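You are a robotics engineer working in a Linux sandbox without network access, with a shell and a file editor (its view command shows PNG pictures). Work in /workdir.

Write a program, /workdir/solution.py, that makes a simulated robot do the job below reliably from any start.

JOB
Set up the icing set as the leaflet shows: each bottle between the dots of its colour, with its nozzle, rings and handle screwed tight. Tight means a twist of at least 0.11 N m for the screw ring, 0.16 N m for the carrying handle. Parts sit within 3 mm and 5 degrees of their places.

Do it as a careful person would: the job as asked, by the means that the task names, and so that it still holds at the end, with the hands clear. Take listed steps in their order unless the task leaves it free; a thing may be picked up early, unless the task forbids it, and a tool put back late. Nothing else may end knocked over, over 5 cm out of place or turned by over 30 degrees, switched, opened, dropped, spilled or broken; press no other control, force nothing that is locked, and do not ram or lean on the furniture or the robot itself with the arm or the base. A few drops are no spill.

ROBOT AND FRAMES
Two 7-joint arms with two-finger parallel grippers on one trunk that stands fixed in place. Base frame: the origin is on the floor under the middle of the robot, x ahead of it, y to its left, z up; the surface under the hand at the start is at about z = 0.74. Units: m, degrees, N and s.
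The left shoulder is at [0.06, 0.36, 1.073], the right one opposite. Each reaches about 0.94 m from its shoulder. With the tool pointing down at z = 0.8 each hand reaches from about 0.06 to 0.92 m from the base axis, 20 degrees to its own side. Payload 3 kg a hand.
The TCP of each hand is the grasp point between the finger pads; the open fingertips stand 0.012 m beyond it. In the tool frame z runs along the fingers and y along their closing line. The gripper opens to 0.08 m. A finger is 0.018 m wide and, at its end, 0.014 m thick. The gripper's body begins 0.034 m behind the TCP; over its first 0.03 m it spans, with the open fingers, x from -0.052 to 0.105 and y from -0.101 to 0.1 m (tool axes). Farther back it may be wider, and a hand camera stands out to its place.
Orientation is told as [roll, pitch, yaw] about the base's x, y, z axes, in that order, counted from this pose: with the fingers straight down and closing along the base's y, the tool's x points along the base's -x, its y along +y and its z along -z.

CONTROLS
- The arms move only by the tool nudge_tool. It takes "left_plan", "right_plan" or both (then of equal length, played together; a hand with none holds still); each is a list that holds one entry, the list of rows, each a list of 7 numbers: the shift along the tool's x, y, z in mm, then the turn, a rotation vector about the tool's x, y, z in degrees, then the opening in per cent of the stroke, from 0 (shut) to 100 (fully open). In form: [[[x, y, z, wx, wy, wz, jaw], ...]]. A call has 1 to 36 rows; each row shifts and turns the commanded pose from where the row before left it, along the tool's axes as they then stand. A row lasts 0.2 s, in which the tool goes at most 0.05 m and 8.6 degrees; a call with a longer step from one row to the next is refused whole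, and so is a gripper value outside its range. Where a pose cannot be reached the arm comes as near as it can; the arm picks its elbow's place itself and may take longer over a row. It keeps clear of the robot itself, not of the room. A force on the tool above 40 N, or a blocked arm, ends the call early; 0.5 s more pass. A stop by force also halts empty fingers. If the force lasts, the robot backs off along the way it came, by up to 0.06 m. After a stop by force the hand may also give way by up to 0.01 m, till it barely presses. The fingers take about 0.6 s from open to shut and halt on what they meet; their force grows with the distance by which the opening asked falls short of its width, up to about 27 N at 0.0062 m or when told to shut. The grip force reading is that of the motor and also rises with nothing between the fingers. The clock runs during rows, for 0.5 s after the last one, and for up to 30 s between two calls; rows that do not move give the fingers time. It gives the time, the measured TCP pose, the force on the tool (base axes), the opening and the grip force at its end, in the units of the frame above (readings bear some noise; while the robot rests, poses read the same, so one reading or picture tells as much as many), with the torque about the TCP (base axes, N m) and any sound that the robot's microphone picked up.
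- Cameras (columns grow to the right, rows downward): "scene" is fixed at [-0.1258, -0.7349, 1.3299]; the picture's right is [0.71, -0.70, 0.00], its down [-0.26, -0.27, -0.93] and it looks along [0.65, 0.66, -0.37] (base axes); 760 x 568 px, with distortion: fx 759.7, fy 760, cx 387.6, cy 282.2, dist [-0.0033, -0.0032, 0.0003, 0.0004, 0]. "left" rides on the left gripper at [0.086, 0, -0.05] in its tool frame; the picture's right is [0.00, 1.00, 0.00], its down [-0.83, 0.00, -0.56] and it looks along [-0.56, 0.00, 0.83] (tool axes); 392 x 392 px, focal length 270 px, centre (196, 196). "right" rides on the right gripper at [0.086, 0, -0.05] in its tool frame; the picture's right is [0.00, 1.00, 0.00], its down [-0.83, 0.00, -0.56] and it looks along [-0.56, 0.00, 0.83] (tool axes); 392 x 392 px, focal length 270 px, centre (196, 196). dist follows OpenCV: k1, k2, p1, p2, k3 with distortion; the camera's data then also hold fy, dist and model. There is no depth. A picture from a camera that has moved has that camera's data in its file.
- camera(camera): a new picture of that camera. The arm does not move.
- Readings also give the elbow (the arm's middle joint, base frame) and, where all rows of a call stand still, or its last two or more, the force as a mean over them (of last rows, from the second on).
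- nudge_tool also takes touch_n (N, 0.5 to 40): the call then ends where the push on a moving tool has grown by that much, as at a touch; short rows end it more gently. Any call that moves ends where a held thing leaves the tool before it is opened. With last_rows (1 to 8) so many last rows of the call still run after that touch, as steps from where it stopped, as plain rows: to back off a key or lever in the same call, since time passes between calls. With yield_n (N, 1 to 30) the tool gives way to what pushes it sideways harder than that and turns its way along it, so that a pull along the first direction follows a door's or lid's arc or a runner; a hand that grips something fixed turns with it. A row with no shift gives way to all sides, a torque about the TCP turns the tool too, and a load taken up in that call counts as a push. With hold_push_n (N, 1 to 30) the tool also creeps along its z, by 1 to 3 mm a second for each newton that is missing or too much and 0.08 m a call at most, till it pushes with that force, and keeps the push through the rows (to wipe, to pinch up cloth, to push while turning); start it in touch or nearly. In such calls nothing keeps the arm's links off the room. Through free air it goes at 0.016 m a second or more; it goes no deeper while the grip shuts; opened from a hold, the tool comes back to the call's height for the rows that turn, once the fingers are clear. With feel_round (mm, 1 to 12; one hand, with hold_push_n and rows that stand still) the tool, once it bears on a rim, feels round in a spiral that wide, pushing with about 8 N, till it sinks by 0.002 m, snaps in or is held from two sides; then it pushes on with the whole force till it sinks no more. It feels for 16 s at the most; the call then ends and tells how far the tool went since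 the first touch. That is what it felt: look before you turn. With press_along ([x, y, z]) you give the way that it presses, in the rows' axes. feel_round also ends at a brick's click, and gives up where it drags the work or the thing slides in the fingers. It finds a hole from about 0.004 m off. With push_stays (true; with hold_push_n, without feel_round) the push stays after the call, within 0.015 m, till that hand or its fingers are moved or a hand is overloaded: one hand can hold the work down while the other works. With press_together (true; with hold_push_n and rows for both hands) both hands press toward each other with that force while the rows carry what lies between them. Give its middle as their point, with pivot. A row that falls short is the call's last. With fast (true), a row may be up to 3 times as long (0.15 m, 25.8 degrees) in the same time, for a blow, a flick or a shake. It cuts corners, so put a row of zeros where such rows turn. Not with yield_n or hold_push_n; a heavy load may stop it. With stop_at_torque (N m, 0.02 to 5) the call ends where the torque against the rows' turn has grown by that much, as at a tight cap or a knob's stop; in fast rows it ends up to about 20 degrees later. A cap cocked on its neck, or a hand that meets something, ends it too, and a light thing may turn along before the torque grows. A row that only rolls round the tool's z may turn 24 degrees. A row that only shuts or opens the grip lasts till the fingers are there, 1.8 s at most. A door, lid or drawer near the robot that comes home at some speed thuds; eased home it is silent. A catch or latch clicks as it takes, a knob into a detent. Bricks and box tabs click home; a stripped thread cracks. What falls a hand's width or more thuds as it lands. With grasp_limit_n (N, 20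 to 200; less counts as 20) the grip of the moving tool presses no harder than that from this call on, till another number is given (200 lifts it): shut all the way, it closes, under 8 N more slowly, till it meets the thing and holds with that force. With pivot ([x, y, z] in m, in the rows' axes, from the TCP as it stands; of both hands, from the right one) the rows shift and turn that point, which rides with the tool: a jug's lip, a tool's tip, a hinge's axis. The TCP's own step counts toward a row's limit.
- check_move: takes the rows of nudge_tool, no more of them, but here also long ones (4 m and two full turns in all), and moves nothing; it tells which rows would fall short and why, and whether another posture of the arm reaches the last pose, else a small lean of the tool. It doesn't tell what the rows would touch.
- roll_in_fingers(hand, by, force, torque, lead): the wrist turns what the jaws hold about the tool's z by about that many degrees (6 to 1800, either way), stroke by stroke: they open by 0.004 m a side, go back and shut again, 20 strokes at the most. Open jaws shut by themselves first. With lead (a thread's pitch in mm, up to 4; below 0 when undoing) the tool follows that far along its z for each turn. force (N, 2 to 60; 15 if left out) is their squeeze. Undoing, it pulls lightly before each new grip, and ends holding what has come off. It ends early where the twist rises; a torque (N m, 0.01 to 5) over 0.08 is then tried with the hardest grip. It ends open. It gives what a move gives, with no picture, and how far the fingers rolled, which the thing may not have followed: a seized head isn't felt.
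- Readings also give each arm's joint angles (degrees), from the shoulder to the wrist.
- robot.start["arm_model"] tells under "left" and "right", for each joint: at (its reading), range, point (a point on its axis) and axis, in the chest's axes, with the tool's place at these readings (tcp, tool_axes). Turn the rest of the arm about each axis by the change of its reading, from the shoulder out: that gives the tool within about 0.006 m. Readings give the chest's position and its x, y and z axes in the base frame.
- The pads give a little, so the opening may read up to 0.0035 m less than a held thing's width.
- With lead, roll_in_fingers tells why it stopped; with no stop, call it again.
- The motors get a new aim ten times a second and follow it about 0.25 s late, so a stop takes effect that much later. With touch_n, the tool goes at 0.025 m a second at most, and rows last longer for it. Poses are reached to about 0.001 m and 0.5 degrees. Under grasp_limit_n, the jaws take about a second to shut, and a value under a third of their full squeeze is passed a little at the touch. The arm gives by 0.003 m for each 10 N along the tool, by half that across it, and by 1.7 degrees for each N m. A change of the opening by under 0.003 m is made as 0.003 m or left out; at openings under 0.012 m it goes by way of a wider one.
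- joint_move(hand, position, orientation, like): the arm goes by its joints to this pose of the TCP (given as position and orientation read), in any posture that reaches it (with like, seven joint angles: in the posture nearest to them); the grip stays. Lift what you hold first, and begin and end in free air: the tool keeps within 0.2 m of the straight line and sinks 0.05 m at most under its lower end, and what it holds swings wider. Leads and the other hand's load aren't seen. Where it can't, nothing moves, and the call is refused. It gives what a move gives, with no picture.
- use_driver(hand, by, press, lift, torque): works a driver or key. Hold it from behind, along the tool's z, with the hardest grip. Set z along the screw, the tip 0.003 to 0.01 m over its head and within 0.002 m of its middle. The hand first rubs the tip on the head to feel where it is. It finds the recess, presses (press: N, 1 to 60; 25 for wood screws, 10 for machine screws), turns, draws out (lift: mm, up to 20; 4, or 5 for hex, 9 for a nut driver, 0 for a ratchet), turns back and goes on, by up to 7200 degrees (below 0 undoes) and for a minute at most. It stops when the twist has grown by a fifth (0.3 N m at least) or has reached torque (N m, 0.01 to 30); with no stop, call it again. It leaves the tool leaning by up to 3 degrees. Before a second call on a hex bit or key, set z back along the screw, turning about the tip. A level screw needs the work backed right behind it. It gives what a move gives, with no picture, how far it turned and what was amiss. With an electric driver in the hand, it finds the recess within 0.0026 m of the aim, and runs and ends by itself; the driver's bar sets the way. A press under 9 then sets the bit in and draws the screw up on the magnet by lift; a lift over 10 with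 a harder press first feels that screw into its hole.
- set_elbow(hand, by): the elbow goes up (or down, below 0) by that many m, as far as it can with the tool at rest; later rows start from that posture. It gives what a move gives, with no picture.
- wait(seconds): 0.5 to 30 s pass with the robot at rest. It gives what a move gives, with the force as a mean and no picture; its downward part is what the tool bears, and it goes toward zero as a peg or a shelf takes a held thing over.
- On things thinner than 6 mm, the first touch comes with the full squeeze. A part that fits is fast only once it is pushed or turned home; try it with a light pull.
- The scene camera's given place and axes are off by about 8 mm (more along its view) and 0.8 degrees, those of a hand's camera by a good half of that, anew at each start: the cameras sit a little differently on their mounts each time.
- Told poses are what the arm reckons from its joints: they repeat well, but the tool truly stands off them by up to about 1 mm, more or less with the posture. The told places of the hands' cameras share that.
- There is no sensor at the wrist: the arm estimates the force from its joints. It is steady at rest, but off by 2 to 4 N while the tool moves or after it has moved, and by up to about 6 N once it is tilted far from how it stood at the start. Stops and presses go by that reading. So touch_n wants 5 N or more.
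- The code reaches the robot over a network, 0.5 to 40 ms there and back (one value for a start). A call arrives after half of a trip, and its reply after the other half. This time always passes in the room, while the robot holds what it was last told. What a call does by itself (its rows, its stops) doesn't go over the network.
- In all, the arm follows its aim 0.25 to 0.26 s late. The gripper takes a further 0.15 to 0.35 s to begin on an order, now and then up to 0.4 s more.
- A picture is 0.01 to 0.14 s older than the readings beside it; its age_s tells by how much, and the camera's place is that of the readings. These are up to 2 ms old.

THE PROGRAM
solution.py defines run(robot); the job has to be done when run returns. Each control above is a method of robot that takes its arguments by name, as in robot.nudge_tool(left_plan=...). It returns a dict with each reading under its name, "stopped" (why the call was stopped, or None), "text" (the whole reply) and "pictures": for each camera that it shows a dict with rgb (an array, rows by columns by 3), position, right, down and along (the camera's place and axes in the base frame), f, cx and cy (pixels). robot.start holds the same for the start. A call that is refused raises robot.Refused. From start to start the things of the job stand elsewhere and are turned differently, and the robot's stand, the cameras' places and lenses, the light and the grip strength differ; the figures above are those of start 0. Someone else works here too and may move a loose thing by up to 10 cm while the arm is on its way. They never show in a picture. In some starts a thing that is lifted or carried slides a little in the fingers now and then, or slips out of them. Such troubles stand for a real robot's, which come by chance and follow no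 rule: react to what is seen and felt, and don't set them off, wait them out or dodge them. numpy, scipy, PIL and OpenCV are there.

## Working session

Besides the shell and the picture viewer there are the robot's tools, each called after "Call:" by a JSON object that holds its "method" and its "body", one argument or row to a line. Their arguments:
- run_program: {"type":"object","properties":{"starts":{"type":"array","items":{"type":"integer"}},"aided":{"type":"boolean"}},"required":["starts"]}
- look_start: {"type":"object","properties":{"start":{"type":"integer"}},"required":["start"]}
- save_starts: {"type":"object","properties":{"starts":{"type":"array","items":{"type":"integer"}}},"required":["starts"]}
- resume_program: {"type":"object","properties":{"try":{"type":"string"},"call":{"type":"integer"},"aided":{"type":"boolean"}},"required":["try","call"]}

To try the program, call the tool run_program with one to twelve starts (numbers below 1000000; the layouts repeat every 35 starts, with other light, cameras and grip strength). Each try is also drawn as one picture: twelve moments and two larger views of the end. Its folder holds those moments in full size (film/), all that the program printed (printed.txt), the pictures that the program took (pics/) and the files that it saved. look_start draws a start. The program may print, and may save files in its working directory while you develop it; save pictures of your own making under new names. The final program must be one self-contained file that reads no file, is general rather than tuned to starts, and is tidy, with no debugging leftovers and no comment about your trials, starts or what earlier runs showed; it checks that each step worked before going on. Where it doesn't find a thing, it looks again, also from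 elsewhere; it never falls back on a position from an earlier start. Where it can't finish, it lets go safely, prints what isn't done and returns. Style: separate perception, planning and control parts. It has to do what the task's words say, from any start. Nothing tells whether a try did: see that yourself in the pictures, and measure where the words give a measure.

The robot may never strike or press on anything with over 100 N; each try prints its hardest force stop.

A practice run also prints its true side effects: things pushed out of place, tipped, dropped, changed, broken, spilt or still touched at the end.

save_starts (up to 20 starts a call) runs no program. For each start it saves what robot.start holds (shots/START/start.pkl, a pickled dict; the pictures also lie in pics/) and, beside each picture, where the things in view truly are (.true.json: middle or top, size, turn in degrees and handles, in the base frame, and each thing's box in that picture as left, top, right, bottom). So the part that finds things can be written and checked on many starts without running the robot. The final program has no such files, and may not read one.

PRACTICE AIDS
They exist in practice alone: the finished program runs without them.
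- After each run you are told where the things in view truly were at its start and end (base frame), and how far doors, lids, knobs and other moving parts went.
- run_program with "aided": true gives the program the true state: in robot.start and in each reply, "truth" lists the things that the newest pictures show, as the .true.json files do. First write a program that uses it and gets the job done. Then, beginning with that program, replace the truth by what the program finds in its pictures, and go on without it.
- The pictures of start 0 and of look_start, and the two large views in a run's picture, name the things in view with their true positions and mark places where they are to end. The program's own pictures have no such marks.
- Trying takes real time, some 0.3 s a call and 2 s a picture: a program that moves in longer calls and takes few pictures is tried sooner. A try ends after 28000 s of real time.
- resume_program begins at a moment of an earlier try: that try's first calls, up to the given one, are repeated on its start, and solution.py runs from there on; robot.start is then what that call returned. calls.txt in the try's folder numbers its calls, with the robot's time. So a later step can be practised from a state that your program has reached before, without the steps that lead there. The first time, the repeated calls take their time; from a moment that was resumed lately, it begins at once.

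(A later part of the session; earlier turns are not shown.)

```bash
cd /workdir; cat src/p5_find.py
```

```text
def find_table(views):
    """The outline of the blue table top, as a convex polygon."""
    grid = table_grid(TABLE, 0.006, x=(0.2, 1.2), y=(-0.8, 0.9))
    blue = np.max([sample(view.shows("table"), view.project(grid)) * view.sees(view.project(grid))
                   for view in views], 0) > 0.7
    labels, _ = ndimage.label(ndimage.binary_opening(blue, iterations=3))
    cells = grid[labels == 1 + np.bincount(labels.ravel())[1:].argmax()][:, :2]
    return cells[hull(cells)]


def find_leaflet(views):
    """The middle of the leaflet's foot edge, with x pointing behind it: a pale strip with table before it."""
    step = 0.004
    grid = table_grid(TABLE, step, x=(0.45, 1.05))
    uvs = [view.project(grid) for view in views]
    table, pale = (np.max([sample(view.shows(c), uv) * view.sees(uv) for view, uv in zip(views, uvs)], 0)
                   for c in ("table", "white"))
    evidence = (pale * (1 - table) - table).astype(np.float32)
    cells = np.dstack([*np.mgrid[-64:65, -64:65] * step, np.zeros((129, 129))])
    best = (0.35, None)
    for direction in range(-44, 45, 2):
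        behind, aside, _ = np.moveaxis(cells @ turn(UP, direction), 2, 0)
        board = (behind > 0) & (behind < 0.024) & (abs(aside) < LEAFLET_WIDTH / 2)
        around = (behind > -0.016) & (behind < 0.024) & (abs(aside) < LEAFLET_WIDTH / 2 + 0.03) & ~board
        kernel = (board / board.sum() - around / around.sum()) / 2
        score = cv2.filter2D(evidence, -1, kernel.astype(np.float32), borderType=cv2.BORDER_CONSTANT)
        if score.max() > best[0]:
            best = (score.max(), Pose(grid.reshape(-1, 3)[score.argmax()], turn(UP, direction)))
    return best[1]


class Kind:
    """What a sort of part looks like and how it can come to rest.

    patch holds points of its coloured portion and size that portion's radius; rests holds, for each way of
    resting, the tilt, the height of the patch's middle and the headings that look different. Upright comes first.
    """

    def __init__(self, name, shape, patch, size, rests):
        self.name, self.shape, self.patch, self.size, self.rests = name, shape, patch, size, rests
        self.middle = vec(0, 0, patch[:, 2].mean())

    def resting(self, middle, tilt, direction):
        R = turn(UP, direction) @ turn((0, 1, 0), tilt)
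        return Pose(middle - R @ self.middle, R)


KINDS = {kind.name: kind for kind in (
    Kind("bottle", BOTTLE, box((-0.014, 0, 0.014), (-0.014, 0, 0.014), (0.05, 0.06, 0.07)), 0.022,
         [(0, 0.06, range(0, 90, 10)), (90, 0.022, range(0, 360, 10))]),
    Kind("ring", RING, circle(0.0145, 0.0077, 12), 0.016,
         [(0, 0.0077, (0,)), (180, 0.0077, (0,)), (90, 0.0164, range(0, 360, 15))]),
    Kind("nozzle", NOZZLE, np.vstack([circle(0.004, z, 6) for z in (0.012, 0.018, 0.024)]), 0.010,
         [(0, 0.018, (0,)), (106, 0.009, range(0, 360, 15))]),
    Kind("handle", HANDLE, np.vstack([circle(0.009, z, 8) for z in (0.122, 0.128, 0.134)]), 0.015,
         [(0, 0.128, (0,))] + [(tilt, 0.016, range(0, 360, 6)) for tilt in (87.5, 94, 81)]),
    Kind("rack", RACK, box(np.linspace(-0.1, 0.1, 9), (-0.02, 0.02), (RACK_HEIGHT,)), 0.09,
         [(0, RACK_HEIGHT, range(0, 180, 4))]))}


def colour_spots(views, colour, z, size):
    """The places at one height where the views agree on a patch of a colour and size, best first."""
    step = 0.003
    grid = table_grid(z, step)
    uvs = [view.project(grid) for view in views]
    seen = np.array([view.sees(uv) for view, uv in zip(views, uvs)])
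    shown = np.array([sample(view.shows(colour), uv) for view, uv in zip(views, uvs)])
    agreed = ((shown * seen).sum(0) / np.maximum(seen.sum(0), 1)) ** 2
    n = int(size / step) + 1
    radius = np.hypot(*np.mgrid[-2 * n:2 * n + 1, -2 * n:2 * n + 1]) * step / size
    inner, share = masked_mean(agreed, seen.any(0), radius <= 1)
    outer, _ = masked_mean(agreed, seen.any(0), (radius > 1.4) & (radius < 2))
    score = cv2.GaussianBlur((inner - 0.8 * outer) * ramp(share, 0.2, 0.6), (0, 0), 1.0)
    peaks = (score == ndimage.maximum_filter(score, 2 * n + 1)) & (score > 0.05)
    return grid[peaks][np.argsort(-score[peaks])]


def slide_outline(shape, pose, views, reach):
    """Slides a shape level with the table to where its outline runs best along the pictures' edges."""
    step = max(1.2 * min(view.pixel_size(pose.p) for view in views), reach / 12)
    offsets = np.arange(-(reach // step), reach // step + 1) * step
    shifts = box(offsets, offsets, (0,))
    total, count = np.zeros(len(shifts)), 30
    for view in views:
        points, normals = shape.outline(pose, view, 3.0)
        keep = view.in_sight(pose @ points)
        if keep.any():
            nx, ny = normals[keep].T
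            grain = sample(view.grain, view.project(pose @ points[keep] + shifts[:, None]))
            total += grain[..., 0] @ (nx * nx - ny * ny) + grain[..., 1] @ (2 * nx * ny)
            count += keep.sum()
    return total.max() / count, pose.shifted(shifts[total.argmax()])


def is_upright(pose):
    return pose.axis[2] > 0.97


def share_in_sight(shape, pose, view, blockers=()):
    return view.in_sight(pose @ shape.skin[::7], blockers).mean()


def best_views(shape, pose, views, blockers, count=3):
    """The few views that show a thing at a pose most fully and closely."""
    rated = [(share_in_sight(shape, pose, view, blockers), view) for view in views]
    rated.sort(key=lambda r: -r[0] ** 3 / r[1].pixel_size(pose.p))
    return [view for share, view in rated if share > 0.2][:count]


def fit_held(part, grip, view):
    """Fits a part in the fingers, allowing for a slide downward or along the fingers."""
    guess = view.tool @ grip
    sag = unit(-UP + view.tool.R[:, 1] * view.tool.R[2, 1])
    fits = [fit_outline(part.shape, guess.shifted(sag * slide), [view], vec(0.001, 0.0006, 0.0015, 0.4, 1.5, 0.7),
                        7.0, view.tool.p, view.tool.R, held=True) for slide in (0, 0.004, 0.008)]
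    return max(zip(fits, (0.03, 0, 0)), key=lambda f: f[0].support + f[1])[0]


class Part:
    """One loose thing. pose is None while its place is unknown; seated is set once it is in its place in the set."""

    def __init__(self, kind, colour):
        self.kind, self.shape, self.colour = KINDS[kind], KINDS[kind].shape, colour
        self.name = f"{colour} {kind}" if kind in ("bottle", "nozzle") else kind
        self.pose, self.last_seen, self.seated = None, None, False

    @property
    def middle(self):
        return self.pose @ self.kind.middle

    def lose(self):
        self.pose, self.last_seen, self.seated = None, self.middle if self.pose else self.last_seen, False


class Scene:
    """Where everything is believed to be."""

    SEEN, FOUND, CERTAIN = 0.45, 0.5, 0.76

    def __init__(self):
        self.caddy = self.leaflet = self.table = None
        self.rack, self.handle = Part("rack", "wood"), Part("handle", "chocolate")
        self.bottles = {colour: Part("bottle", colour) for colour in COLOURS}
        self.nozzles = {colour: Part("nozzle", NOZZLE_FOR[colour]) for colour in COLOURS}
        self.rings = [Part("ring", "white") for _ in COLOURS]
        self.parts = [*self.bottles.values(), self.handle, *self.rings, *self.nozzles.values()]

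    def others(self, part):
        return [other for other in self.parts if other is not part and other.pose is not None]

    def solids(self, without=None):
        """All known things but one, as (shape, pose) pairs."""
        things = [(part.shape, part.pose) for part in self.parts + [self.rack] if part is not without]
        things += [(shape, pose) for shape, pose in ((CADDY, self.caddy), (LEAFLET, self.leaflet)) if shape is not without]
        return [(shape, pose) for shape, pose in things if pose is not None]

    def on_rack(self, along, height):
        """The two places that a point of the rack may have, as the rack may stand either way round."""
        return [Pose(self.rack.pose @ vec(way * along, 0, height)) for way in (1, -1) if self.rack.pose]

    def pocket(self, colour):
        return self.caddy @ POCKETS[COLOURS.index(colour)]

    def on_neck(self, colour, height):
        return Pose(self.bottles[colour].pose @ (height * UP))

    def on_stud(self, height):
        return Pose(self.caddy @ ((CADDY_HEIGHT + height) * UP))

    def on_table(self, point, margin=0.0):
        behind, aside, _ = self.leaflet.inverse() @ point
        hidden = behind > -margin and abs(aside) < LEAFLET_WIDTH / 2 + margin
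        return not hidden and depth_inside(self.table, point[None, :2])[0] > margin

    def floor_under(self, point):
        """The height above the table of the surface that a thing at this point would rest on."""
        if np.linalg.norm((point - self.caddy.p)[:2]) < CADDY_RADIUS:
            return CADDY_HEIGHT
        if self.rack.pose is not None and (np.abs(self.rack.pose.inverse() @ point) < (0.110, 0.028, 1)).all():
            return RACK_HEIGHT
        return 0.0

    def sockets(self, part):
        """The poses in which the rack, the caddy or a bottle holds a part."""
        necks = [colour for colour, bottle in self.bottles.items() if bottle.seated]
        return {"rack": [],
                "bottle": [self.pocket(colour) for colour in COLOURS],
                "ring": [self.on_neck(colour, height) for colour in necks for height in (RING_START, RING_SEAT)],
                "nozzle": [hole for along in RACK_HOLES for hole in self.on_rack(along, RACK_HEIGHT - SPIGOT)]
                + [self.on_neck(colour, NECK_TOP - SPIGOT) for colour in necks],
                "handle": self.on_rack(RACK_PEG, RACK_HEIGHT) + [self.on_stud(HANDLE_START), self.on_stud(0)]
                }[part.kind.name]

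    def refit(self, part, pose, views, height_slack=0.0007):
        """Fits a part near a pose; the support counts for less the less of it shows."""
        blockers = self.solids(part)
        views = best_views(part.shape, pose, views, blockers)
        if not views:
            return Fit(pose, 0.0, 0.0)
        reach = np.clip(0.003 / min(view.pixel_size(pose.p) for view in views), 3, 7)
        fit_from = partial(fit_outline, part.shape, views=views, reach=reach, blockers=blockers)
        if abs(pose.axis[2]) > 0.995:
            fit = fit_from(pose, spread=vec(0.003, 0.003, height_slack, 0.3, 0.3, 5))
        else:
            axes = turn(UP, bearing(pose.axis))
            fit = fit_from(pose, spread=vec(0.003, 0.003, 0.004, 0.1, 4, 5), axes=axes)
            lowest = min(fit.pose @ part.shape.points, key=lambda point: point[2])
            if lowest[2] < TABLE - 0.001:
                rise = (TABLE - lowest[2]) * UP
                fit = fit_from(fit.pose.shifted(rise), spread=vec(0.003, 0.003, 0.0004, 0.1, 1, 5), axes=axes,
                               pivot=lowest + rise)
        fit.support *= ramp(fit.seen, 0.1, 0.35)
        return fit

    def measure(self, part, pose, views, height_slack=0.0007):
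        """Fits a part that may stand a few millimetres off a pose."""
        seeing = best_views(part.shape, pose, views, self.solids(part))
        starts = [pose, slide_outline(part.shape, pose, seeing, 0.005)[1]] if seeing else [pose]
        return max((self.refit(part, start, views, height_slack) for start in starts), key=lambda fit: fit.support)

    def colour_share(self, part, pose, views):
        patch, blockers = pose @ part.kind.patch, self.solids(part)
        values = np.concatenate([sample(view.shows(part.colour), view.project(patch))[view.in_sight(patch, blockers)]
                                 for view in views])
        return values.mean() if len(values) else 0.0

    def guesses(self, part, views, floor, rest):
        """For each patch of a part's colour on a floor, the poses in which it might rest there."""
        tilt, height, directions = rest
        for spot in colour_spots(views, part.colour, TABLE + floor + height, part.kind.size)[:40]:
            if part is self.rack or any(self.floor_under(spot + d) == floor for d in circle(0.012, 0, 6)):
                yield [part.kind.resting(spot, tilt, direction) for direction in directions]

    def candidates(self, part, views, near=None):
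        """Fits of a part in some views, best first. Odd ways of resting are tried only if the usual ones fail."""
        kind, blockers = part.kind, self.solids(part)

        def possible(pose):
            point = pose @ kind.middle
            return (self.on_table(point) and (near is None or np.linalg.norm((point - near)[:2]) < 0.2)
                    and any(view.in_sight(pose @ kind.patch, blockers).mean() > 0.4 for view in views))

        def fits_for(trials, reach, bonus=0.0):
            slid = []
            for poses in trials:
                seeing = best_views(kind.shape, poses[0], views, blockers)
                slid += [max((slide_outline(kind.shape, pose, seeing, reach) for pose in poses),
                             key=lambda s: s[0])] if seeing else []
            fits = [self.refit(part, pose, views) for _, pose in sorted(slid, key=lambda s: -s[0])[:6]]
            for fit in fits:
                fit.support = (fit.support + bonus) * ramp(self.colour_share(part, fit.pose, views), 0.03, 0.3)
            return [fit for fit in fits if possible(fit.pose)]

        fits = fits_for([[pose] for pose in self.sockets(part) if possible(pose)], 0.004, 0.05)
        for floor in (0.0,) if part is self.rack else (0.0, RACK_HEIGHT, CADDY_HEIGHT):
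            if max([fit.support for fit in fits], default=0) > self.CERTAIN:
                break
            for rest in kind.rests:
                trials = itertools.islice((g for g in self.guesses(part, views, floor, rest) if possible(g[0])), 4)
                fits += fits_for(trials, min(0.6 * kind.size + 0.002, 0.02))
                if kind.name != "ring" and max([fit.support for fit in fits], default=0) > self.CERTAIN:
                    break
        return sorted(fits, key=lambda fit: -fit.support)

    def find(self, part, views, near=None, least=FOUND):
        """Searches some views for a part and notes its pose if it is there."""
        fits = self.candidates(part, views, near) if views else []
        if fits and fits[0].support > least:
            part.pose = fits[0].pose
            return True
        return False

    def confirm(self, part, views):
        """Measures a part anew where it is believed to be; False if it isn't seen there."""
        fit = self.measure(part, part.pose, views)
        if fit.support > self.SEEN:
            part.pose = fit.pose
        return fit.support > self.SEEN

    def confirm_caddy(self, views):
        """Measures the caddy anew where it is believed to be; False if it isn't seen there."""
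        fit = max((fit_outline(CADDY, start, views, vec(0.002, 0.002, 0.0007, 0.05, 0.05, 0.5), 5.0,
                               blockers=self.solids(CADDY))
                   for start in (self.caddy, slide_outline(CADDY, self.caddy, views, 0.005)[1])),
                  key=lambda fit: fit.support)
        if fit.support > self.SEEN and fit.seen > 0.15:
            self.move_caddy(fit.pose)
            return True
        return False

    def move_caddy(self, pose):
        """Notes a new placement of the caddy, which takes along all that is seated on it."""
        for part in self.parts:
            if part.seated:
                part.pose = pose @ self.caddy.inverse() @ part.pose
        self.caddy = pose

    def update(self, views, without=None):
        """Brings up to date the loose things that some views show well."""
        for part in [self.rack] + self.parts:
            if part is without or part.pose is None or part.seated:
                continue
            blockers = self.solids(part)
            if any(view.pixel_size(part.middle) < 0.0016 and share_in_sight(part.shape, part.pose, view) > 0.95
                   and view.in_sight(part.pose @ part.kind.patch, blockers).mean() > 0.8 for view in views):
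                if self.measure(part, part.pose, views).support < self.SEEN:
                    self.find(part, views, part.middle, 0.65)

    def read(self, views):
        """Finds the rack and every loose part whose place is unknown."""
        for part in [self.rack] + self.parts:
            if part.pose is None:
                self.find(part, views)
```

```bash
cd /workdir; cat src/p6_plan.py
```

```text
# ----------------------------------------------------------------------------------------------------------------
# Planning
# ----------------------------------------------------------------------------------------------------------------

def shoulder(side):
    return vec(0.06, 0.36 * SIDES[side], 1.073)


def parking_pose(side):
    return Pose(vec(0.34, 0.47 * SIDES[side], 1.08), TOOL_DOWN)


def posture(side, tool):
    """For an arm with its elbow up: distance from shoulder to wrist, and the angles of the last three joints.

    A tool that lies nearly in the arm's own plane may bend backward, past the line of the forearm.
    """
    base, z = shoulder(side), tool.axis
    flange = tool.p - 0.2068 * z
    hinge = unit(np.cross(UP, flange - base))
    for _ in range(3):
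        line = flange - 0.088 * unit(np.cross(z, hinge)) - base
        stretch = np.linalg.norm(line)
        dip = np.arccos(np.clip((stretch ** 2 + 0.3928 ** 2 - 0.3266 ** 2) / (2 * stretch * 0.3928), -1, 1)) + 0.211
        across = unit(np.cross(UP, line))
        forearm = (np.cos(dip) * line + np.sin(dip) * np.cross(across, line)) / stretch
        hinge = np.cross(forearm, z)
        bend, twist = np.degrees([np.arctan2(hinge @ across, forearm @ z), np.arcsin(across @ z)])
        if -90 < bend < 15 and abs(twist) < 10:
            hinge = across
        else:
            hinge, bend = unit(hinge), angle_between(forearm, z)
            twist = np.degrees(np.arctan2(np.cross(across, hinge) @ forearm, across @ hinge))
    roll = np.degrees(np.arctan2(hinge @ tool.R[:, 0], hinge @ tool.R[:, 1]))
    middle = 45 * SIDES[side]
    return stretch, twist, bend, middle + wrap(roll - middle)


def strain(side, tool):
    """How awkward a tool pose is for an arm; infinite where it is out of reach."""
    stretch, twist, bend, roll = posture(side, tool)
    twist, off_middle = abs(twist), abs(roll - 45 * SIDES[side])
    if not (0.2 < stretch < 0.712 and twist < 125 and (-22 if twist < 10 else 15) < bend < 155 and off_middle < 157):
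        return np.inf
    return (2 * ramp(stretch, 0.685, 0.712) ** 2 + ramp(stretch, 0.33, 0.2) + ramp(off_middle, 110, 157)
            + 0.3 * off_middle / 160 + ramp(twist, 60, 125) + ramp(bend, 120, 155)
            + ramp(bend, 35, 15) * (0.3 + ramp(twist, 2, 12)) + ramp(bend, 0, -22))


def gripper_blocks(opening):
    """The gripper as boxes (low corner, high corner) in the tool frame: fingertips, fingers, then the body."""
    fingers = [((-0.009, 0, -0.007), (0.009, 0.0145, 0.011)), ((-0.011, 0.008, -0.020), (0.011, 0.028, -0.007)),
               ((-0.014, 0.016, -0.034), (0.014, 0.042, -0.020))]
    blocks = [np.sort((np.array(f) + vec(0, opening / 2, 0)) * vec(1, side, 1), 0) for f in fingers for side in (-1, 1)]
    return np.array(blocks + [((-0.036, -0.101, -0.11), (0.036, 0.101, -0.034)),
                              ((-0.052, -0.05, -0.11), (0.107, 0.05, -0.034)),
                              ((-0.06, -0.06, -0.27), (0.06, 0.06, -0.11))])


def gripper_points(opening, step):
    return Shape([box(*block.T) for block in gripper_blocks(opening)], None, step=step).skin


def block_distance(blocks, points, reach=0.035):
    """The least signed distance between boxes and points in the boxes' frame, up to reach."""
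    least = reach
    for low, high in blocks:
        close = points[((points > low - least) & (points < high + least)).all(1)]
        if len(close):
            beyond = np.maximum(low - close, close - high)
            least = min(least, (np.linalg.norm(np.maximum(beyond, 0), axis=1) + np.minimum(beyond.max(1), 0)).min())
    return least


class Obstacles:
    """All that one hand has to keep clear of, as points, with the table as a plane.

    The other hand is taken to be parked unless its pose is given.
    """

    HAND = gripper_points(0.05, 0.014)

    def __init__(self, scene, side, without=None, other_hand=None):
        clouds = [(other_hand or parking_pose(OTHER[side])) @ self.HAND]
        clouds += [pose @ shape.skin for shape, pose in scene.solids(without)]
        clouds += [pose @ PEG.skin for pose in scene.on_rack(RACK_PEG, RACK_HEIGHT)]
        if scene.table is not None:
            for a, b in zip(scene.table, np.roll(scene.table, -1, 0)):
                if unit(b - a)[0] < -0.9 and a[1] > 0.5:
                    edge = np.linspace(a, b, int(np.linalg.norm(b - a) / 0.03) + 2) @ np.eye(2, 3)
                    clouds += [edge + z * UP for z in np.arange(TABLE, 1.25, 0.03)]
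        self.points = np.vstack(clouds)

    def nearby(self, pose, blocks, reach=0.035):
        """The points round some boxes, in the boxes' frame."""
        local = (self.points - pose.p) @ pose.R
        return local[((local > blocks[:, 0].min(0) - reach) & (local < blocks[:, 1].max(0) + reach)).all(1)]

    def clearance(self, tool, opening, load=None, retreat=0.0):
        """The gap between the nearest obstacle and the gripper, swept back by retreat, or its load (part, grip).

        What lies wholly below the fingertips, as the surface under a part does, doesn't count against them.
        """
        blocks = gripper_blocks(opening)
        blocks[:, 0, 2] -= retreat
        lowest = (blocks * tool.R[2]).min(1).sum(1)
        over_table = tool.p[2] + lowest - TABLE
        gap = min(over_table[2:].min() - 0.003, 1.0 if over_table[:2].min() > 0.0015 else 0.0)
        if gap > 0:
            local = self.nearby(tool, blocks)
            level = local[local @ tool.R[2] > lowest[:2].min() - 0.0012] if retreat else local
            gap = min(gap, block_distance(blocks[2:], local), block_distance(blocks[:2], level) + 0.002)
        if load is not None:
            shape, pose = load[0].shape, tool @ load[1]
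            gap = min(gap, block_distance(shape.boxes, self.nearby(pose, shape.boxes)),
                      (pose @ shape.points)[:, 2].min() - TABLE)
        return gap


class Grasp:
    """A way to hold a part: how high on its axis, at what angle to it, how far short of it, and the jaws' widths."""

    def __init__(self, height, angle, width, opening, short=0.0):
        self.height, self.angle, self.width, self.opening, self.short = height, angle, width, opening, short
        self.risk = 1.0 * (opening - width < 0.01) + 1.5 * ramp(short, 0.003, 0.009)

    def tool(self, pose, around):
        """The tool's pose for a part at pose, turned about the part's axis by around."""
        held = Pose(self.height * UP, turn(UP, around) @ turn((0, 1, 0), self.angle) @ TOOL_DOWN)
        return pose @ held.backed(self.short)


def both_ways(*angles):
    return sorted({way * angle for angle in angles for way in (-1, 1)}, key=abs)


def grasps_for(part, pose):
    """The grasps that suit a part as it rests; for an upright part the first one is straight from above."""
    kind, upright = part.kind.name, is_upright(pose)
    if kind == "bottle":
        return ([Grasp(0.071, a, 0.0439, 0.057) for a in both_ways(0, 8, 16)] if upright else
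                [Grasp(0.066, a, 0.0439, 0.057) for a in both_ways(55, 68, 80, 90)])
    if kind == "nozzle":
        return ([Grasp(0.0235 + abs(a) * 0.00008, a, 0.0164, w) for w in (0.034, 0.025)
                 for a in both_ways(0, 7, 14, 21, 28)] if upright else
                [Grasp(0.003, a, 0.0225, 0.037, 0.004) for a in both_ways(106, 113, 121, 129, 136)]
                + [Grasp(0.020, a, 0.0164, 0.028, 0.0055) for a in both_ways(70, 82, 94, 106, 120, 135)])
    if kind == "handle":
        return ([Grasp(0.131, a, 0.0307, 0.05) for a in both_ways(0, 10, 20, 30)] if upright else
                [Grasp(h, a, width, width + 0.016, short) for short in (0.002, 0.006, 0.009)
                 for h, width in ((0.097, 0.009), (0.08, 0.009), (0.127, 0.0307), (0.06, 0.009))
                 for a in both_ways(63, 72, 81, 90, 99, 108)])
    if abs(pose.axis[2]) < 0.5:
        return [Grasp(0.007, a, 0.0332, 0.047, 0.002) for a in both_ways(50, 60, 70, 90, 110, 120, 130)]
    leans = both_ways(0, 8, 16, 24)
    return ([Grasp(0.015 + abs(a) * 0.0001, a, 0.0332, w) for w in (0.047, 0.040) for a in leans] if pose.axis[2] > 0 else
            [Grasp(0.0005 - abs(a) * 0.0001, 180 + a, 0.0332, w) for w in (0.047, 0.040) for a in leans])


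def laid(shape, point, tilt, direction):
    """The pose in which a tilted shape touches a level surface, with its middle over a point of it."""
    R = turn(UP, direction) @ turn((0, 1, 0), tilt)
    pose = Pose(point - R @ shape.middle, R)
    return pose.shifted((point[2] - (pose @ shape.points)[:, 2].min()) * UP)


class Move:
    """A planned transfer: the hand, its grasp, the tool's poses for taking and placing, and the part's goal.

    Where the goal lies in the air, onward is the other hand's move from there.
    """

    def __init__(self, cost, side, grasp, take, place, goal, onward=None):
        self.cost, self.side, self.grasp, self.take, self.place, self.goal = cost, side, grasp, take, place, goal
        self.onward = onward


class Planner:
    HOVER = 0.10

    def __init__(self, scene):
        self.scene = scene

    def stance(self, side, part, pose, grasp, obstacles, budget=np.inf, most_lean=180):
        """The best way (cost, tool pose) within a budget in which a hand can hold a part at a pose and get away."""
        options = []
        for around in range(0, 360, 90 if part.kind.name == "bottle" else 10):
            tool = grasp.tool(pose, around)
            lean = angle_between(tool.axis, -UP)
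            if lean <= most_lean and 0.03 * min(lean, 30) < budget:
                options.append((strain(side, tool) + 0.03 * min(lean, 30), tool))
        best = (budget, None)
        for cost, tool in sorted(options, key=lambda o: o[0]):
            if cost >= best[0] - 0.02:
                break
            cost += max(strain(side, tool.backed(self.HOVER)) - strain(side, tool), 0)
            gap = obstacles.clearance(tool, grasp.opening, retreat=self.HOVER) if cost < best[0] else 0
            if gap > 0.002:
                best = min(best, (cost + 3 * ramp(gap, 0.014, 0.002) ** 2, tool), key=lambda b: b[0])
        return best

    def plan(self, part, goals, straight=False, start=None):
        """The best transfer of a part to one of some goals (cost, pose); straight keeps the tool on its axis."""
        start = start or part.pose
        best = Move(12.0, None, None, None, None, None)
        for side in sorted(SIDES, key=lambda s: np.linalg.norm(start.p - shoulder(s))):
            obstacles = Obstacles(self.scene, side, part)
            for grasp in grasps_for(part, start):
                if straight and grasp.angle:
                    continue
                taking, take = self.stance(side, part, start, grasp, obstacles, best.cost - grasp.risk, 45)
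                for extra, goal in goals if take else ():
                    spent = grasp.risk + taking + extra
                    placing, place = self.stance(side, part, goal, grasp, obstacles, best.cost - spent)
                    if place:
                        best = Move(spent + placing, side, grasp, take, place, goal)
        return best if best.side else None

    def free_spots(self, part, count=3):
        """Bare places on the table that both hands reach well, as (cost, point), best first."""
        things = np.vstack([pose @ shape.skin[::3] for shape, pose in self.scene.solids(part)])
        spots = []
        for point in box(np.arange(0.40, 0.66, 0.02), np.arange(-0.16, 0.3, 0.02), (TABLE,)):
            room = np.linalg.norm((things - point)[:, :2], axis=1).min()
            if room > 0.04 and self.scene.on_table(point, 0.04):
                spots.append((2 * ramp(room, 0.13, 0.04) + 3 * np.linalg.norm(point[:2] - (0.48, 0.02)), point))
        chosen = []
        for cost, point in sorted(spots, key=lambda s: s[0]):
            if len(chosen) < count and all(np.linalg.norm(point - other) > 0.06 for _, other in chosen):
                chosen.append((cost, point))
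        return chosen

    def landing(self, side, part, grasp):
        """The best way (cost, tool pose, goal) in which a hand can stand a part up on a bare place, or None."""
        obstacles = Obstacles(self.scene, side, part)
        options = [(extra, *self.stance(side, part, Pose(point), grasp, obstacles), Pose(point))
                   for extra, point in self.free_spots(part)]
        return min(((extra + cost, tool, goal) for extra, cost, tool, goal in options if tool),
                   key=lambda o: o[0], default=None)

    def meeting(self, side, part, holds):
        """A pose in the air for a part that both hands hold; holds gives their tools' poses in the part's frame."""
        sides, options = (side, OTHER[side]), []
        for point in box((0.44, 0.52), (-0.1, 0.0, 0.1), (0.88, 0.93, 0.98, 1.04)):
            for direction, tilt, spin in box((70, 90, 110), (50, 70, 90), range(0, 360, 30)):
                pose = Pose(point, turn(UP, -SIDES[side] * direction) @ turn((0, 1, 0), tilt) @ turn(UP, spin))
                cost = 6 * (point[2] - 0.88)
                for hand, hold in zip(sides, holds):
                    cost += strain(hand, pose @ hold) if cost < 4 else np.inf
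                options.append((cost, pose))
        obstacles = [Obstacles(self.scene, hand, part) for hand in sides]
        for cost, pose in sorted(options, key=lambda o: o[0]):
            if cost < 4 and all(strain(hand, (pose @ hold).backed(self.HOVER)) < 3
                                and room.clearance(pose @ hold, 0.05, retreat=self.HOVER) > 0.025
                                for hand, hold, room in zip(sides, holds, obstacles)):
                return pose
        return None

    def plan_handover(self, part, start):
        """A transfer in which one hand holds a fallen part out, and the other takes it by its top and stands it up."""
        origin = Pose(0 * UP)
        top = grasps_for(part, origin)[0]
        top.opening = top.width + 0.011
        approach = gripper_blocks(top.opening) - np.array([self.HOVER * UP, 0 * UP])
        options = []
        for side in SIDES:
            obstacles = Obstacles(self.scene, side, part)
            for grasp in grasps_for(part, start):
                cost, take = self.stance(side, part, start, grasp, obstacles, 8.0, 45)
                for around in (90, 270) if take else ():
                    holds = grasp.tool(origin, 0), top.tool(origin, around)
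                    giver = holds[1].inverse() @ holds[0] @ gripper_points(grasp.width, 0.005)
                    gaps = [block_distance(blocks, giver) for blocks in (approach, gripper_blocks(top.width))]
                    if min(gaps) > 0.0015:
                        options.append((cost + 2 * ramp(gaps[0], 0.008, 0.0015), side, grasp, take, holds))
        for cost, side, grasp, take, holds in sorted(options, key=lambda o: o[0])[:6]:
            pose, landing = self.meeting(side, part, holds), self.landing(OTHER[side], part, top)
            if pose and landing:
                onward = Move(landing[0], OTHER[side], top, pose @ holds[1], *landing[1:])
                return Move(cost, side, grasp, take, pose @ holds[0], pose, onward)
        return None

    def plan_righting(self, part, start):
        """A transfer that stands a part up on a bare place; a ring on its edge is tipped onto either face."""
        kind, spots = part.kind.name, self.free_spots(part)
        if kind == "ring" and abs(start.axis[2]) < 0.5:
            goals = [(tilt / 70, laid(part.shape, spots[0][1], tilt, direction))
                     for tilt in (35, 145) for direction in range(0, 360, 45)]
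        elif kind in ("ring", "nozzle") and start.axis[2] < 0.5:
            return self.plan_handover(part, start)
        else:
            goals = [(cost, Pose(point)) for cost, point in spots]
        return self.plan(part, goals, start=start)

    def plan_relay(self, part):
        """A transfer to a bare place: standing the part up there if it can, else laying it down handily."""
        move = self.plan_righting(part, part.pose)
        if move and move.cost < 4 or part.pose.axis[2] > 0.5:
            return move
        tilt = min((rest[0] for rest in part.kind.rests), key=lambda t: abs(t - angle_between(part.pose.axis, UP)))
        for (_, point), direction in itertools.product(self.free_spots(part, 2), (180, 90, 270, 0)):
            first = self.plan(part, [(0, laid(part.shape, point, tilt, direction))])
            second = first and self.plan_righting(part, first.goal)
            if second and (move is None or max(first.cost, second.cost) < move.cost - 1):
                return first
        return move

    def viewpoint(self, side, target, distance, swing=0, elevation=65):
        """A tool pose from which the hand's camera looks at a point, as near to the wish as is possible."""
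        obstacles = Obstacles(self.scene, side)
        outward = bearing(target - shoulder(side))
        for easing in np.linspace(0, 1, 6):
            for farther in (0, 0.05, 0.1):
                direction = outward + SIDES[side] * swing * (1 - 0.5 * easing)
                steepness = elevation + (40 - elevation) * easing
                R = turn(UP, direction) @ turn((0, 1, 0), steepness + CAMERA_PITCH - 90) @ TOOL_DOWN
                along = R @ vec(-np.sin(np.radians(CAMERA_PITCH)), 0, np.cos(np.radians(CAMERA_PITCH)))
                tool = Pose(target - along * (distance + farther) - R @ CAMERA_PLACE, R)
                if strain(side, tool) < 2 and obstacles.clearance(tool, STROKE) > 0.028:
                    return tool
        return None

    def route(self, side, start, end, opening, load, other_hand):
        """A path of poses from start to end that clears everything, going as low as that allows."""
        obstacles = Obstacles(self.scene, side, load and load[0], other_hand)
        at_start, at_end = (min(obstacles.clearance(pose, opening, load) - 0.003, 0.022) for pose in (start, end))
        top = max(start.p[2], end.p[2])
        options = [[start, end]]
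        for pull in (0, 0.12):
            for z in np.arange(top, max(top, 1.06) + 0.001, 0.02):
                lifted = [Pose(vec(*pose.p[:2], z), pose.R) for pose in (start, end)]
                via = [pose.shifted(vec(-pull, 0, 0)) for pose in lifted] if pull else []
                options.append([start, lifted[0], *via, lifted[1], end])
        best = (-np.inf, None)
        for corners in options:
            legs = [Leg(a, b, side) for a, b in zip(corners, corners[1:])]
            spare = np.inf
            for pose in (leg.at(t) for leg in legs for t in leg.samples()):
                wanted = min([0.022] + [gap + 0.5 * np.linalg.norm((pose.p - ref.p)[:2])
                                        for gap, ref in ((at_start, start), (at_end, end))])
                spare = min(spare, obstacles.clearance(pose, opening, load) - wanted,
                            max(0.714, posture(side, start)[0]) - posture(side, pose)[0])
                if spare <= best[0]:
                    break
            if spare >= 0:
                return legs
            best = max(best, (spare, legs), key=lambda b: b[0])
        return best[1]


class Leg:
    """A straight stretch of a path. Given an arm's side, the tool turns the way round that its wrist allows."""

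    def __init__(self, start, end, side=None):
        self.start, self.end = start, end
        self.leans = [turn_between(-UP, pose.axis) for pose in (start, end)]
        self.yaws = [bearing(-(Rotation.from_rotvec(-lean).as_matrix() @ pose.R)[:, 0])
                     for lean, pose in zip(self.leans, (start, end))]
        outward = [bearing(pose.backed(0.2).p - shoulder(side)) - posture(side, pose)[3] if side else 0
                   for pose in (start, end)]
        expected = outward[1] - outward[0]
        self.yaws[1] = self.yaws[0] + expected + wrap(self.yaws[1] - self.yaws[0] - expected)
        self.length = np.linalg.norm(end.p - start.p)
        self.angle = max(self.at(t).gap(self.at(t + 0.1))[1] for t in (0, 0.45, 0.9)) * 10

    def at(self, t):
        lean = Rotation.from_rotvec((1 - t) * self.leans[0] + t * self.leans[1]).as_matrix()
        return Pose((1 - t) * self.start.p + t * self.end.p,
                    lean @ turn(UP, (1 - t) * self.yaws[0] + t * self.yaws[1]) @ TOOL_DOWN)

    def samples(self):
        return np.linspace(0, 1, int(max(self.length / 0.025, self.angle / 12)) + 2)[1:]

    def rows(self, step, turn_step):
        """Poses one row apart, easing in and out."""
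        need = max(self.length / step, self.angle / turn_step)
        if need < 0.3:
            return [self.end] if self.length > 1e-5 or self.angle > 1e-3 else []
        count = np.arange(int(np.ceil(need + 1.4)))
        pace = np.minimum((np.minimum(count, count[::-1]) + 0.5) / 1.3, 1)
        return [self.at(t) for t in np.cumsum(pace) / pace.sum()]
```

```bash
cd /workdir; sed -n 1,330p src/p7_ctrl.py
```

```text
# ----------------------------------------------------------------------------------------------------------------
# Control
# ----------------------------------------------------------------------------------------------------------------

class Setback(Exception):
    """A step went wrong in a way that another attempt may mend."""


class Arm:
    """One arm with its gripper and camera.

    aim follows the pose last commanded, from which rows are counted; load is (part, its pose in the tool frame)
    while a part is held; grasp is set while the fingers stand round a part; origin holds the poses of tool and
    part at the last taking.
    """

    def __init__(self, robot, side):
        self.robot, self.side = robot, side
        self.mount = np.zeros(6)
        self.load = self.grasp = self.origin = None
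        self.note(robot.start)
        self.aim, self.jaw = self.pose, self.opening

    def note(self, reply):
        turned = Rotation.from_euler("xyz", reply[f"{self.side}_orientation"], degrees=True).as_matrix()
        self.pose = Pose(reply[f"{self.side}_position"], turned @ TOOL_DOWN)
        self.opening = reply[f"{self.side}_opening"]
        self.wrist = -SIDES[self.side] * reply[f"{self.side}_joint angles"][6]
        if self.load:
            self.load[0].pose = self.pose @ self.load[1]
        return reply

    def nudge(self, rows, **options):
        jaw = float(np.clip(100 * self.jaw / STROKE, 0, 100))
        plan = [[float(x) for x in row] + [jaw] for row in rows]
        return self.note(self.robot.nudge_tool(**{f"{self.side}_plan": [plan]}, **options))["stopped"]

    def play(self, poses, **options):
        """Sends one row for each pose. Returns why the call was stopped, or None."""
        steps = [a.inverse() @ b for a, b in zip([self.aim] + poses, poses)]
        stopped = self.nudge([[*(1000 * s.p), *Rotation.from_matrix(s.R).as_rotvec(degrees=True)] for s in steps],
                             **options)
        self.aim = self.pose if stopped else poses[-1]
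        return stopped

    def lags(self):
        distance, angle = self.aim.gap(self.pose)
        return distance > 0.004 or angle > 2

    def follow(self, poses, **options):
        """Moves through poses, one per row. Returns True if a touch ended the move early."""
        for first in range(0, len(poses), 36):
            stopped = self.play(poses[first:first + 36], **options)
            if self.lags():
                stopped = self.play([self.aim] * 2)
            if self.lags() and self.aim.gap(self.pose)[0] < 0.012 and self.aim.gap(self.pose)[1] < 6:
                goal, self.aim = self.aim, self.pose
                stopped = self.play([goal] * 2, **options)
            if stopped and "as much as was asked" in stopped:
                return True
            if stopped or self.lags():
                self.aim = self.pose
                raise Setback(stopped or f"the {self.side} arm fell short")
            self.aim = Leg(self.aim, self.pose).at(0.3)
        return False

    def run(self, legs):
        step, turn_step = (0.028, 6.5) if self.load else (0.04, 7.5)
        self.follow([pose for leg in legs for pose in leg.rows(step, turn_step)])

    def straight(self, pose):
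        self.run([Leg(self.aim, pose)])

    def feel(self, pose, force):
        """Goes slowly straight to a pose. Returns True if it met something on the way."""
        leg = Leg(self.aim, pose)
        return self.follow([leg.at(t) for t in np.linspace(0, 1, int(leg.length / 0.003) + 2)[1:]], touch_n=force)

    def unwind(self):
        """Turns the wrist away from the end of its range."""
        off_middle = self.wrist - 45 * SIDES[self.side]
        if abs(off_middle) > 125:
            self.straight(self.aim @ Pose(0 * UP, turn(UP, -np.sign(off_middle) * 50)))

    def unfold(self):
        """Brings an arm whose wrist has flipped over back into its usual posture, at its parking place."""
        if abs(wrap(self.wrist - posture(self.side, self.pose)[3])) > 80:
            self.straight(self.aim.shifted(max(1.0 - self.aim.p[2], 0) * UP))
            self.note(self.robot.joint_move(hand=self.side, position=parking_pose(self.side).p.tolist(),
                                            orientation=[0, 0, 0], like=[0, -45, 0, 155, 0, 70, 0]))
            self.aim = self.pose

    def feel_round(self, width):
        """Presses down and searches in a spiral for the hole."""
        down = [float(x) for x in self.aim.R.T @ -UP]
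        self.nudge([[0] * 6] * 4, hold_push_n=8, feel_round=width, press_along=down)
        self.aim = self.pose

    def set_jaw(self, opening):
        self.jaw = opening
        self.nudge([[0] * 6])

    def roll(self, angle, torque, lead):
        """Turns the held part about the tool's axis. Returns how far, and whether the torque was reached."""
        reply = self.note(self.robot.roll_in_fingers(hand=self.side, by=angle, force=15, torque=torque, lead=lead))
        self.aim, self.jaw = self.pose, self.opening
        return abs(reply.get("fingers rolled", 0.0)), "torque asked" in (reply["stopped"] or "")

    def close_in(self, part, grasp, tool):
        """Brings the open fingers round a part; a shallow grasp goes on until the fingertips touch."""
        self.grasp, self.jaw = grasp, grasp.opening
        self.straight(tool.backed(0.04))
        self.feel(tool.backed(-0.7 * grasp.short), 12)
        if (tool.p - self.pose.p) @ tool.axis > 0.003:
            raise Setback(f"the fingers met something on the way to the {part.name}")

    def shut_on(self, part):
        self.set_jaw(0.0)
        if abs(self.opening - self.grasp.width) > 0.004:
            raise Setback(f"the fingers did not close on the {part.name}")
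        grip = self.pose.inverse() @ part.pose
        self.load = part, grip.shifted(vec(0, -(grip @ (self.grasp.height * UP))[1], 0))
        self.origin = self.pose, part.pose

    def check_hold(self):
        """Shuts the fingers again, and gives the part up for lost if they meet nothing."""
        self.set_jaw(0.0)
        if self.opening < 0.004:
            self.load[0].lose()
            self.load = None

    def release(self):
        self.load = None
        self.set_jaw(self.grasp.opening)

    def withdraw(self):
        """Opens the fingers and draws them back from what they stand round."""
        self.release()
        self.grasp = None
        self.straight(self.aim.backed(Planner.HOVER))

    def look(self):
        picture = self.robot.camera(camera=self.side)["pictures"][self.side]
        return View(picture, self.pose, self.opening, self.mount)


class Thread:
    """A screw thread: its pitch (mm), the turn from first touch to tight (degrees) and the torque to ask for."""

    def __init__(self, lead, travel, torque):
        self.lead, self.travel, self.torque = lead, travel, torque


class Job:
    ATTEMPTS = 6
    THREADS = {"ring": Thread(3.0, 900, 0.24), "handle": Thread(1.25, 1400, 0.27)}

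    def __init__(self, robot):
        self.robot = robot
        self.scene = Scene()
        self.planner = Planner(self.scene)
        self.arms = {side: Arm(robot, side) for side in SIDES}
        self.overview = []
        self.caddy_in_doubt = False
        self.ring_on, self.turned, self.tight = {}, Counter(), set()

    # Getting about

    def go(self, arm, pose):
        """Takes an arm to a pose, clear of the things and of the other hand."""
        other_hand = self.arms[OTHER[arm.side]].pose
        arm.unfold()
        arm.run(self.planner.route(arm.side, arm.aim, pose, max(arm.jaw, arm.opening), arm.load, other_hand))

    def park(self, arm):
        if arm.pose.gap(parking_pose(arm.side))[0] > 0.02:
            self.go(arm, parking_pose(arm.side))

    def travel(self, arm, pose):
        """Takes an arm to a pose, with the other arm parked out of its way."""
        self.park(self.arms[OTHER[arm.side]])
        self.go(arm, pose)

    def look_at(self, arm, target, distance, swing=0, elevation=65):
        """A list with one view of a point, or with none if the arm can't get a sight of it."""
        pose = self.planner.viewpoint(arm.side, target, distance, swing, elevation)
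        if pose is None:
            return []
        self.travel(arm, pose)
        return [arm.look()]

    def nearest_arm(self, point):
        return min(self.arms.values(), key=lambda arm: np.linalg.norm(point - shoulder(arm.side))
                   - 0.05 * (arm.pose.gap(parking_pose(arm.side))[0] > 0.02))

    # Finding things

    def sweep(self, arm, x=0.62):
        """Views of an arm's side of the table from high up."""
        arm.jaw = STROKE
        views = []
        for y in (0.44, 0.24, 0.04) if arm.side == "left" else (-0.28, -0.1):
            target = vec(x, y, TABLE)
            views += self.look_at(arm, target, 0.44, -SIDES[arm.side] * bearing(target - shoulder(arm.side)), 76)
        return views

    def calibrate_camera(self, arm, views):
        centre = self.scene.caddy @ (CADDY_HEIGHT * UP)
        for swings in ((40, -30, -100), (10, -60, 70)):
            for swing in swings:
                views += self.look_at(arm, centre, 0.26, swing, 62)
            result = calibrate(views, self.scene.caddy)
            if result:
                arm.mount, caddy = result
                for view in views:
                    view.remount(arm.mount)
                return caddy
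        raise Setback(f"the {arm.side} camera could not be calibrated")

    def survey(self):
        scene, left, right = self.scene, self.arms["left"], self.arms["right"]
        views = []
        for x in (0.62, 0.52, 0.7):
            views += self.sweep(left, x)
            scene.caddy, scene.leaflet = find_caddy(views), find_leaflet(views)
            if scene.caddy and scene.leaflet:
                break
        else:
            raise Setback("the caddy or the leaflet was not found")
        scene.caddy = self.calibrate_camera(left, views)
        more = self.sweep(right)
        self.calibrate_camera(right, more)
        views += more
        scene.table, scene.leaflet = find_table(views), find_leaflet(views) or scene.leaflet
        scene.read(views)
        self.overview = views

    def look_round(self, point):
        """Yields ever more views of the surroundings of a point."""
        arm, views = self.nearest_arm(point), []
        arm.jaw = STROKE
        for distance, swings in ((0.3, (25, -35)), (0.38, (-100, 70))):
            for swing in swings:
                views += self.look_at(arm, vec(*point[:2], TABLE + 0.02), distance, swing, 75)
            if views:
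                yield views

    def search(self, part):
        """Looks for a part: first round where it was last, then over the whole table."""
        scene = self.scene
        part.lose()
        for views in () if part.last_seen is None else self.look_round(part.last_seen):
            scene.update(views)
            if scene.find(part, views, part.last_seen):
                return
        for x in (0.62, 0.48, 0.72):
            views = [view for arm in self.arms.values() for view in self.sweep(arm, x)]
            scene.table = find_table(self.overview + views)
            scene.update(views)
            if scene.find(part, views):
                return
        part.last_seen = None
        raise Setback(f"the {part.name} was not found")

    def search_caddy(self):
        """Finds the caddy again, and checks that what was put on it is still there."""
        scene = self.scene
        for views in self.look_round(scene.caddy.p):
            if not scene.confirm_caddy(views):
                scene.move_caddy(find_caddy(views) or scene.caddy)
            if scene.confirm_caddy(views):
                self.caddy_in_doubt = False
                for colour in (c for c in COLOURS if self.ring_on.get(c) not in self.tight):
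                    for part in (scene.bottles[colour], scene.nozzles[colour]):
                        if part.seated and not scene.confirm(part, views):
                            part.lose()
                return
        raise Setback("the caddy was not found")

    def doubt_caddy(self, what):
        self.caddy_in_doubt = True
        raise Setback(f"the {what} was not where it had been")

    # Taking and placing

    def measure_grip(self, arm):
        """Looks at the part in the fingers and notes how it lies there. Returns the view."""
        part, grip = arm.load
        view = arm.look()
        if arm.opening < 0.004:
            raise Setback(f"the {part.name} left the fingers")
        fit = fit_held(part, grip, view)
        if fit.support > 0.3:
            part.pose, arm.load = fit.pose, (part, view.tool.inverse() @ fit.pose)
        return view

    def inspect(self, arm, part):
        """Measures a lying part from two sides at close range. Returns the views."""
        arm.jaw, views = STROKE, []
        for swing in (40, -40):
            views += self.look_at(arm, part.pose @ part.shape.middle, 0.2, swing, 68)
        if not self.scene.find(part, views, part.middle):
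            self.search(part)
            return []
        return views

    def approach(self, part, move, replan):
        """Brings open fingers round a part by a plan, which replan renews if the part lies otherwise.

        Returns the arm and the plan that was followed.
        """
        scene, views = self.scene, []
        for _ in range(5):
            arm = self.arms[move.side] if move else self.nearest_arm(part.middle)
            if not is_upright(part.pose) and not views:
                views, move = self.inspect(arm, part), replan()
                continue
            if move is None:
                part.lose()
                raise Setback(f"no way was found to take the {part.name}")
            arm.jaw = max(move.grasp.opening, 0.05)
            self.travel(arm, move.take.backed(Planner.HOVER))
            view, before = arm.look(), part.pose
            scene.update([view], part)
            if not (scene.confirm(part, [view]) and (not views or scene.confirm(part, views + [view]))):
                if not scene.find(part, [view], part.middle, Scene.CERTAIN):
                    self.search(part)
                views, move = [], replan()
```

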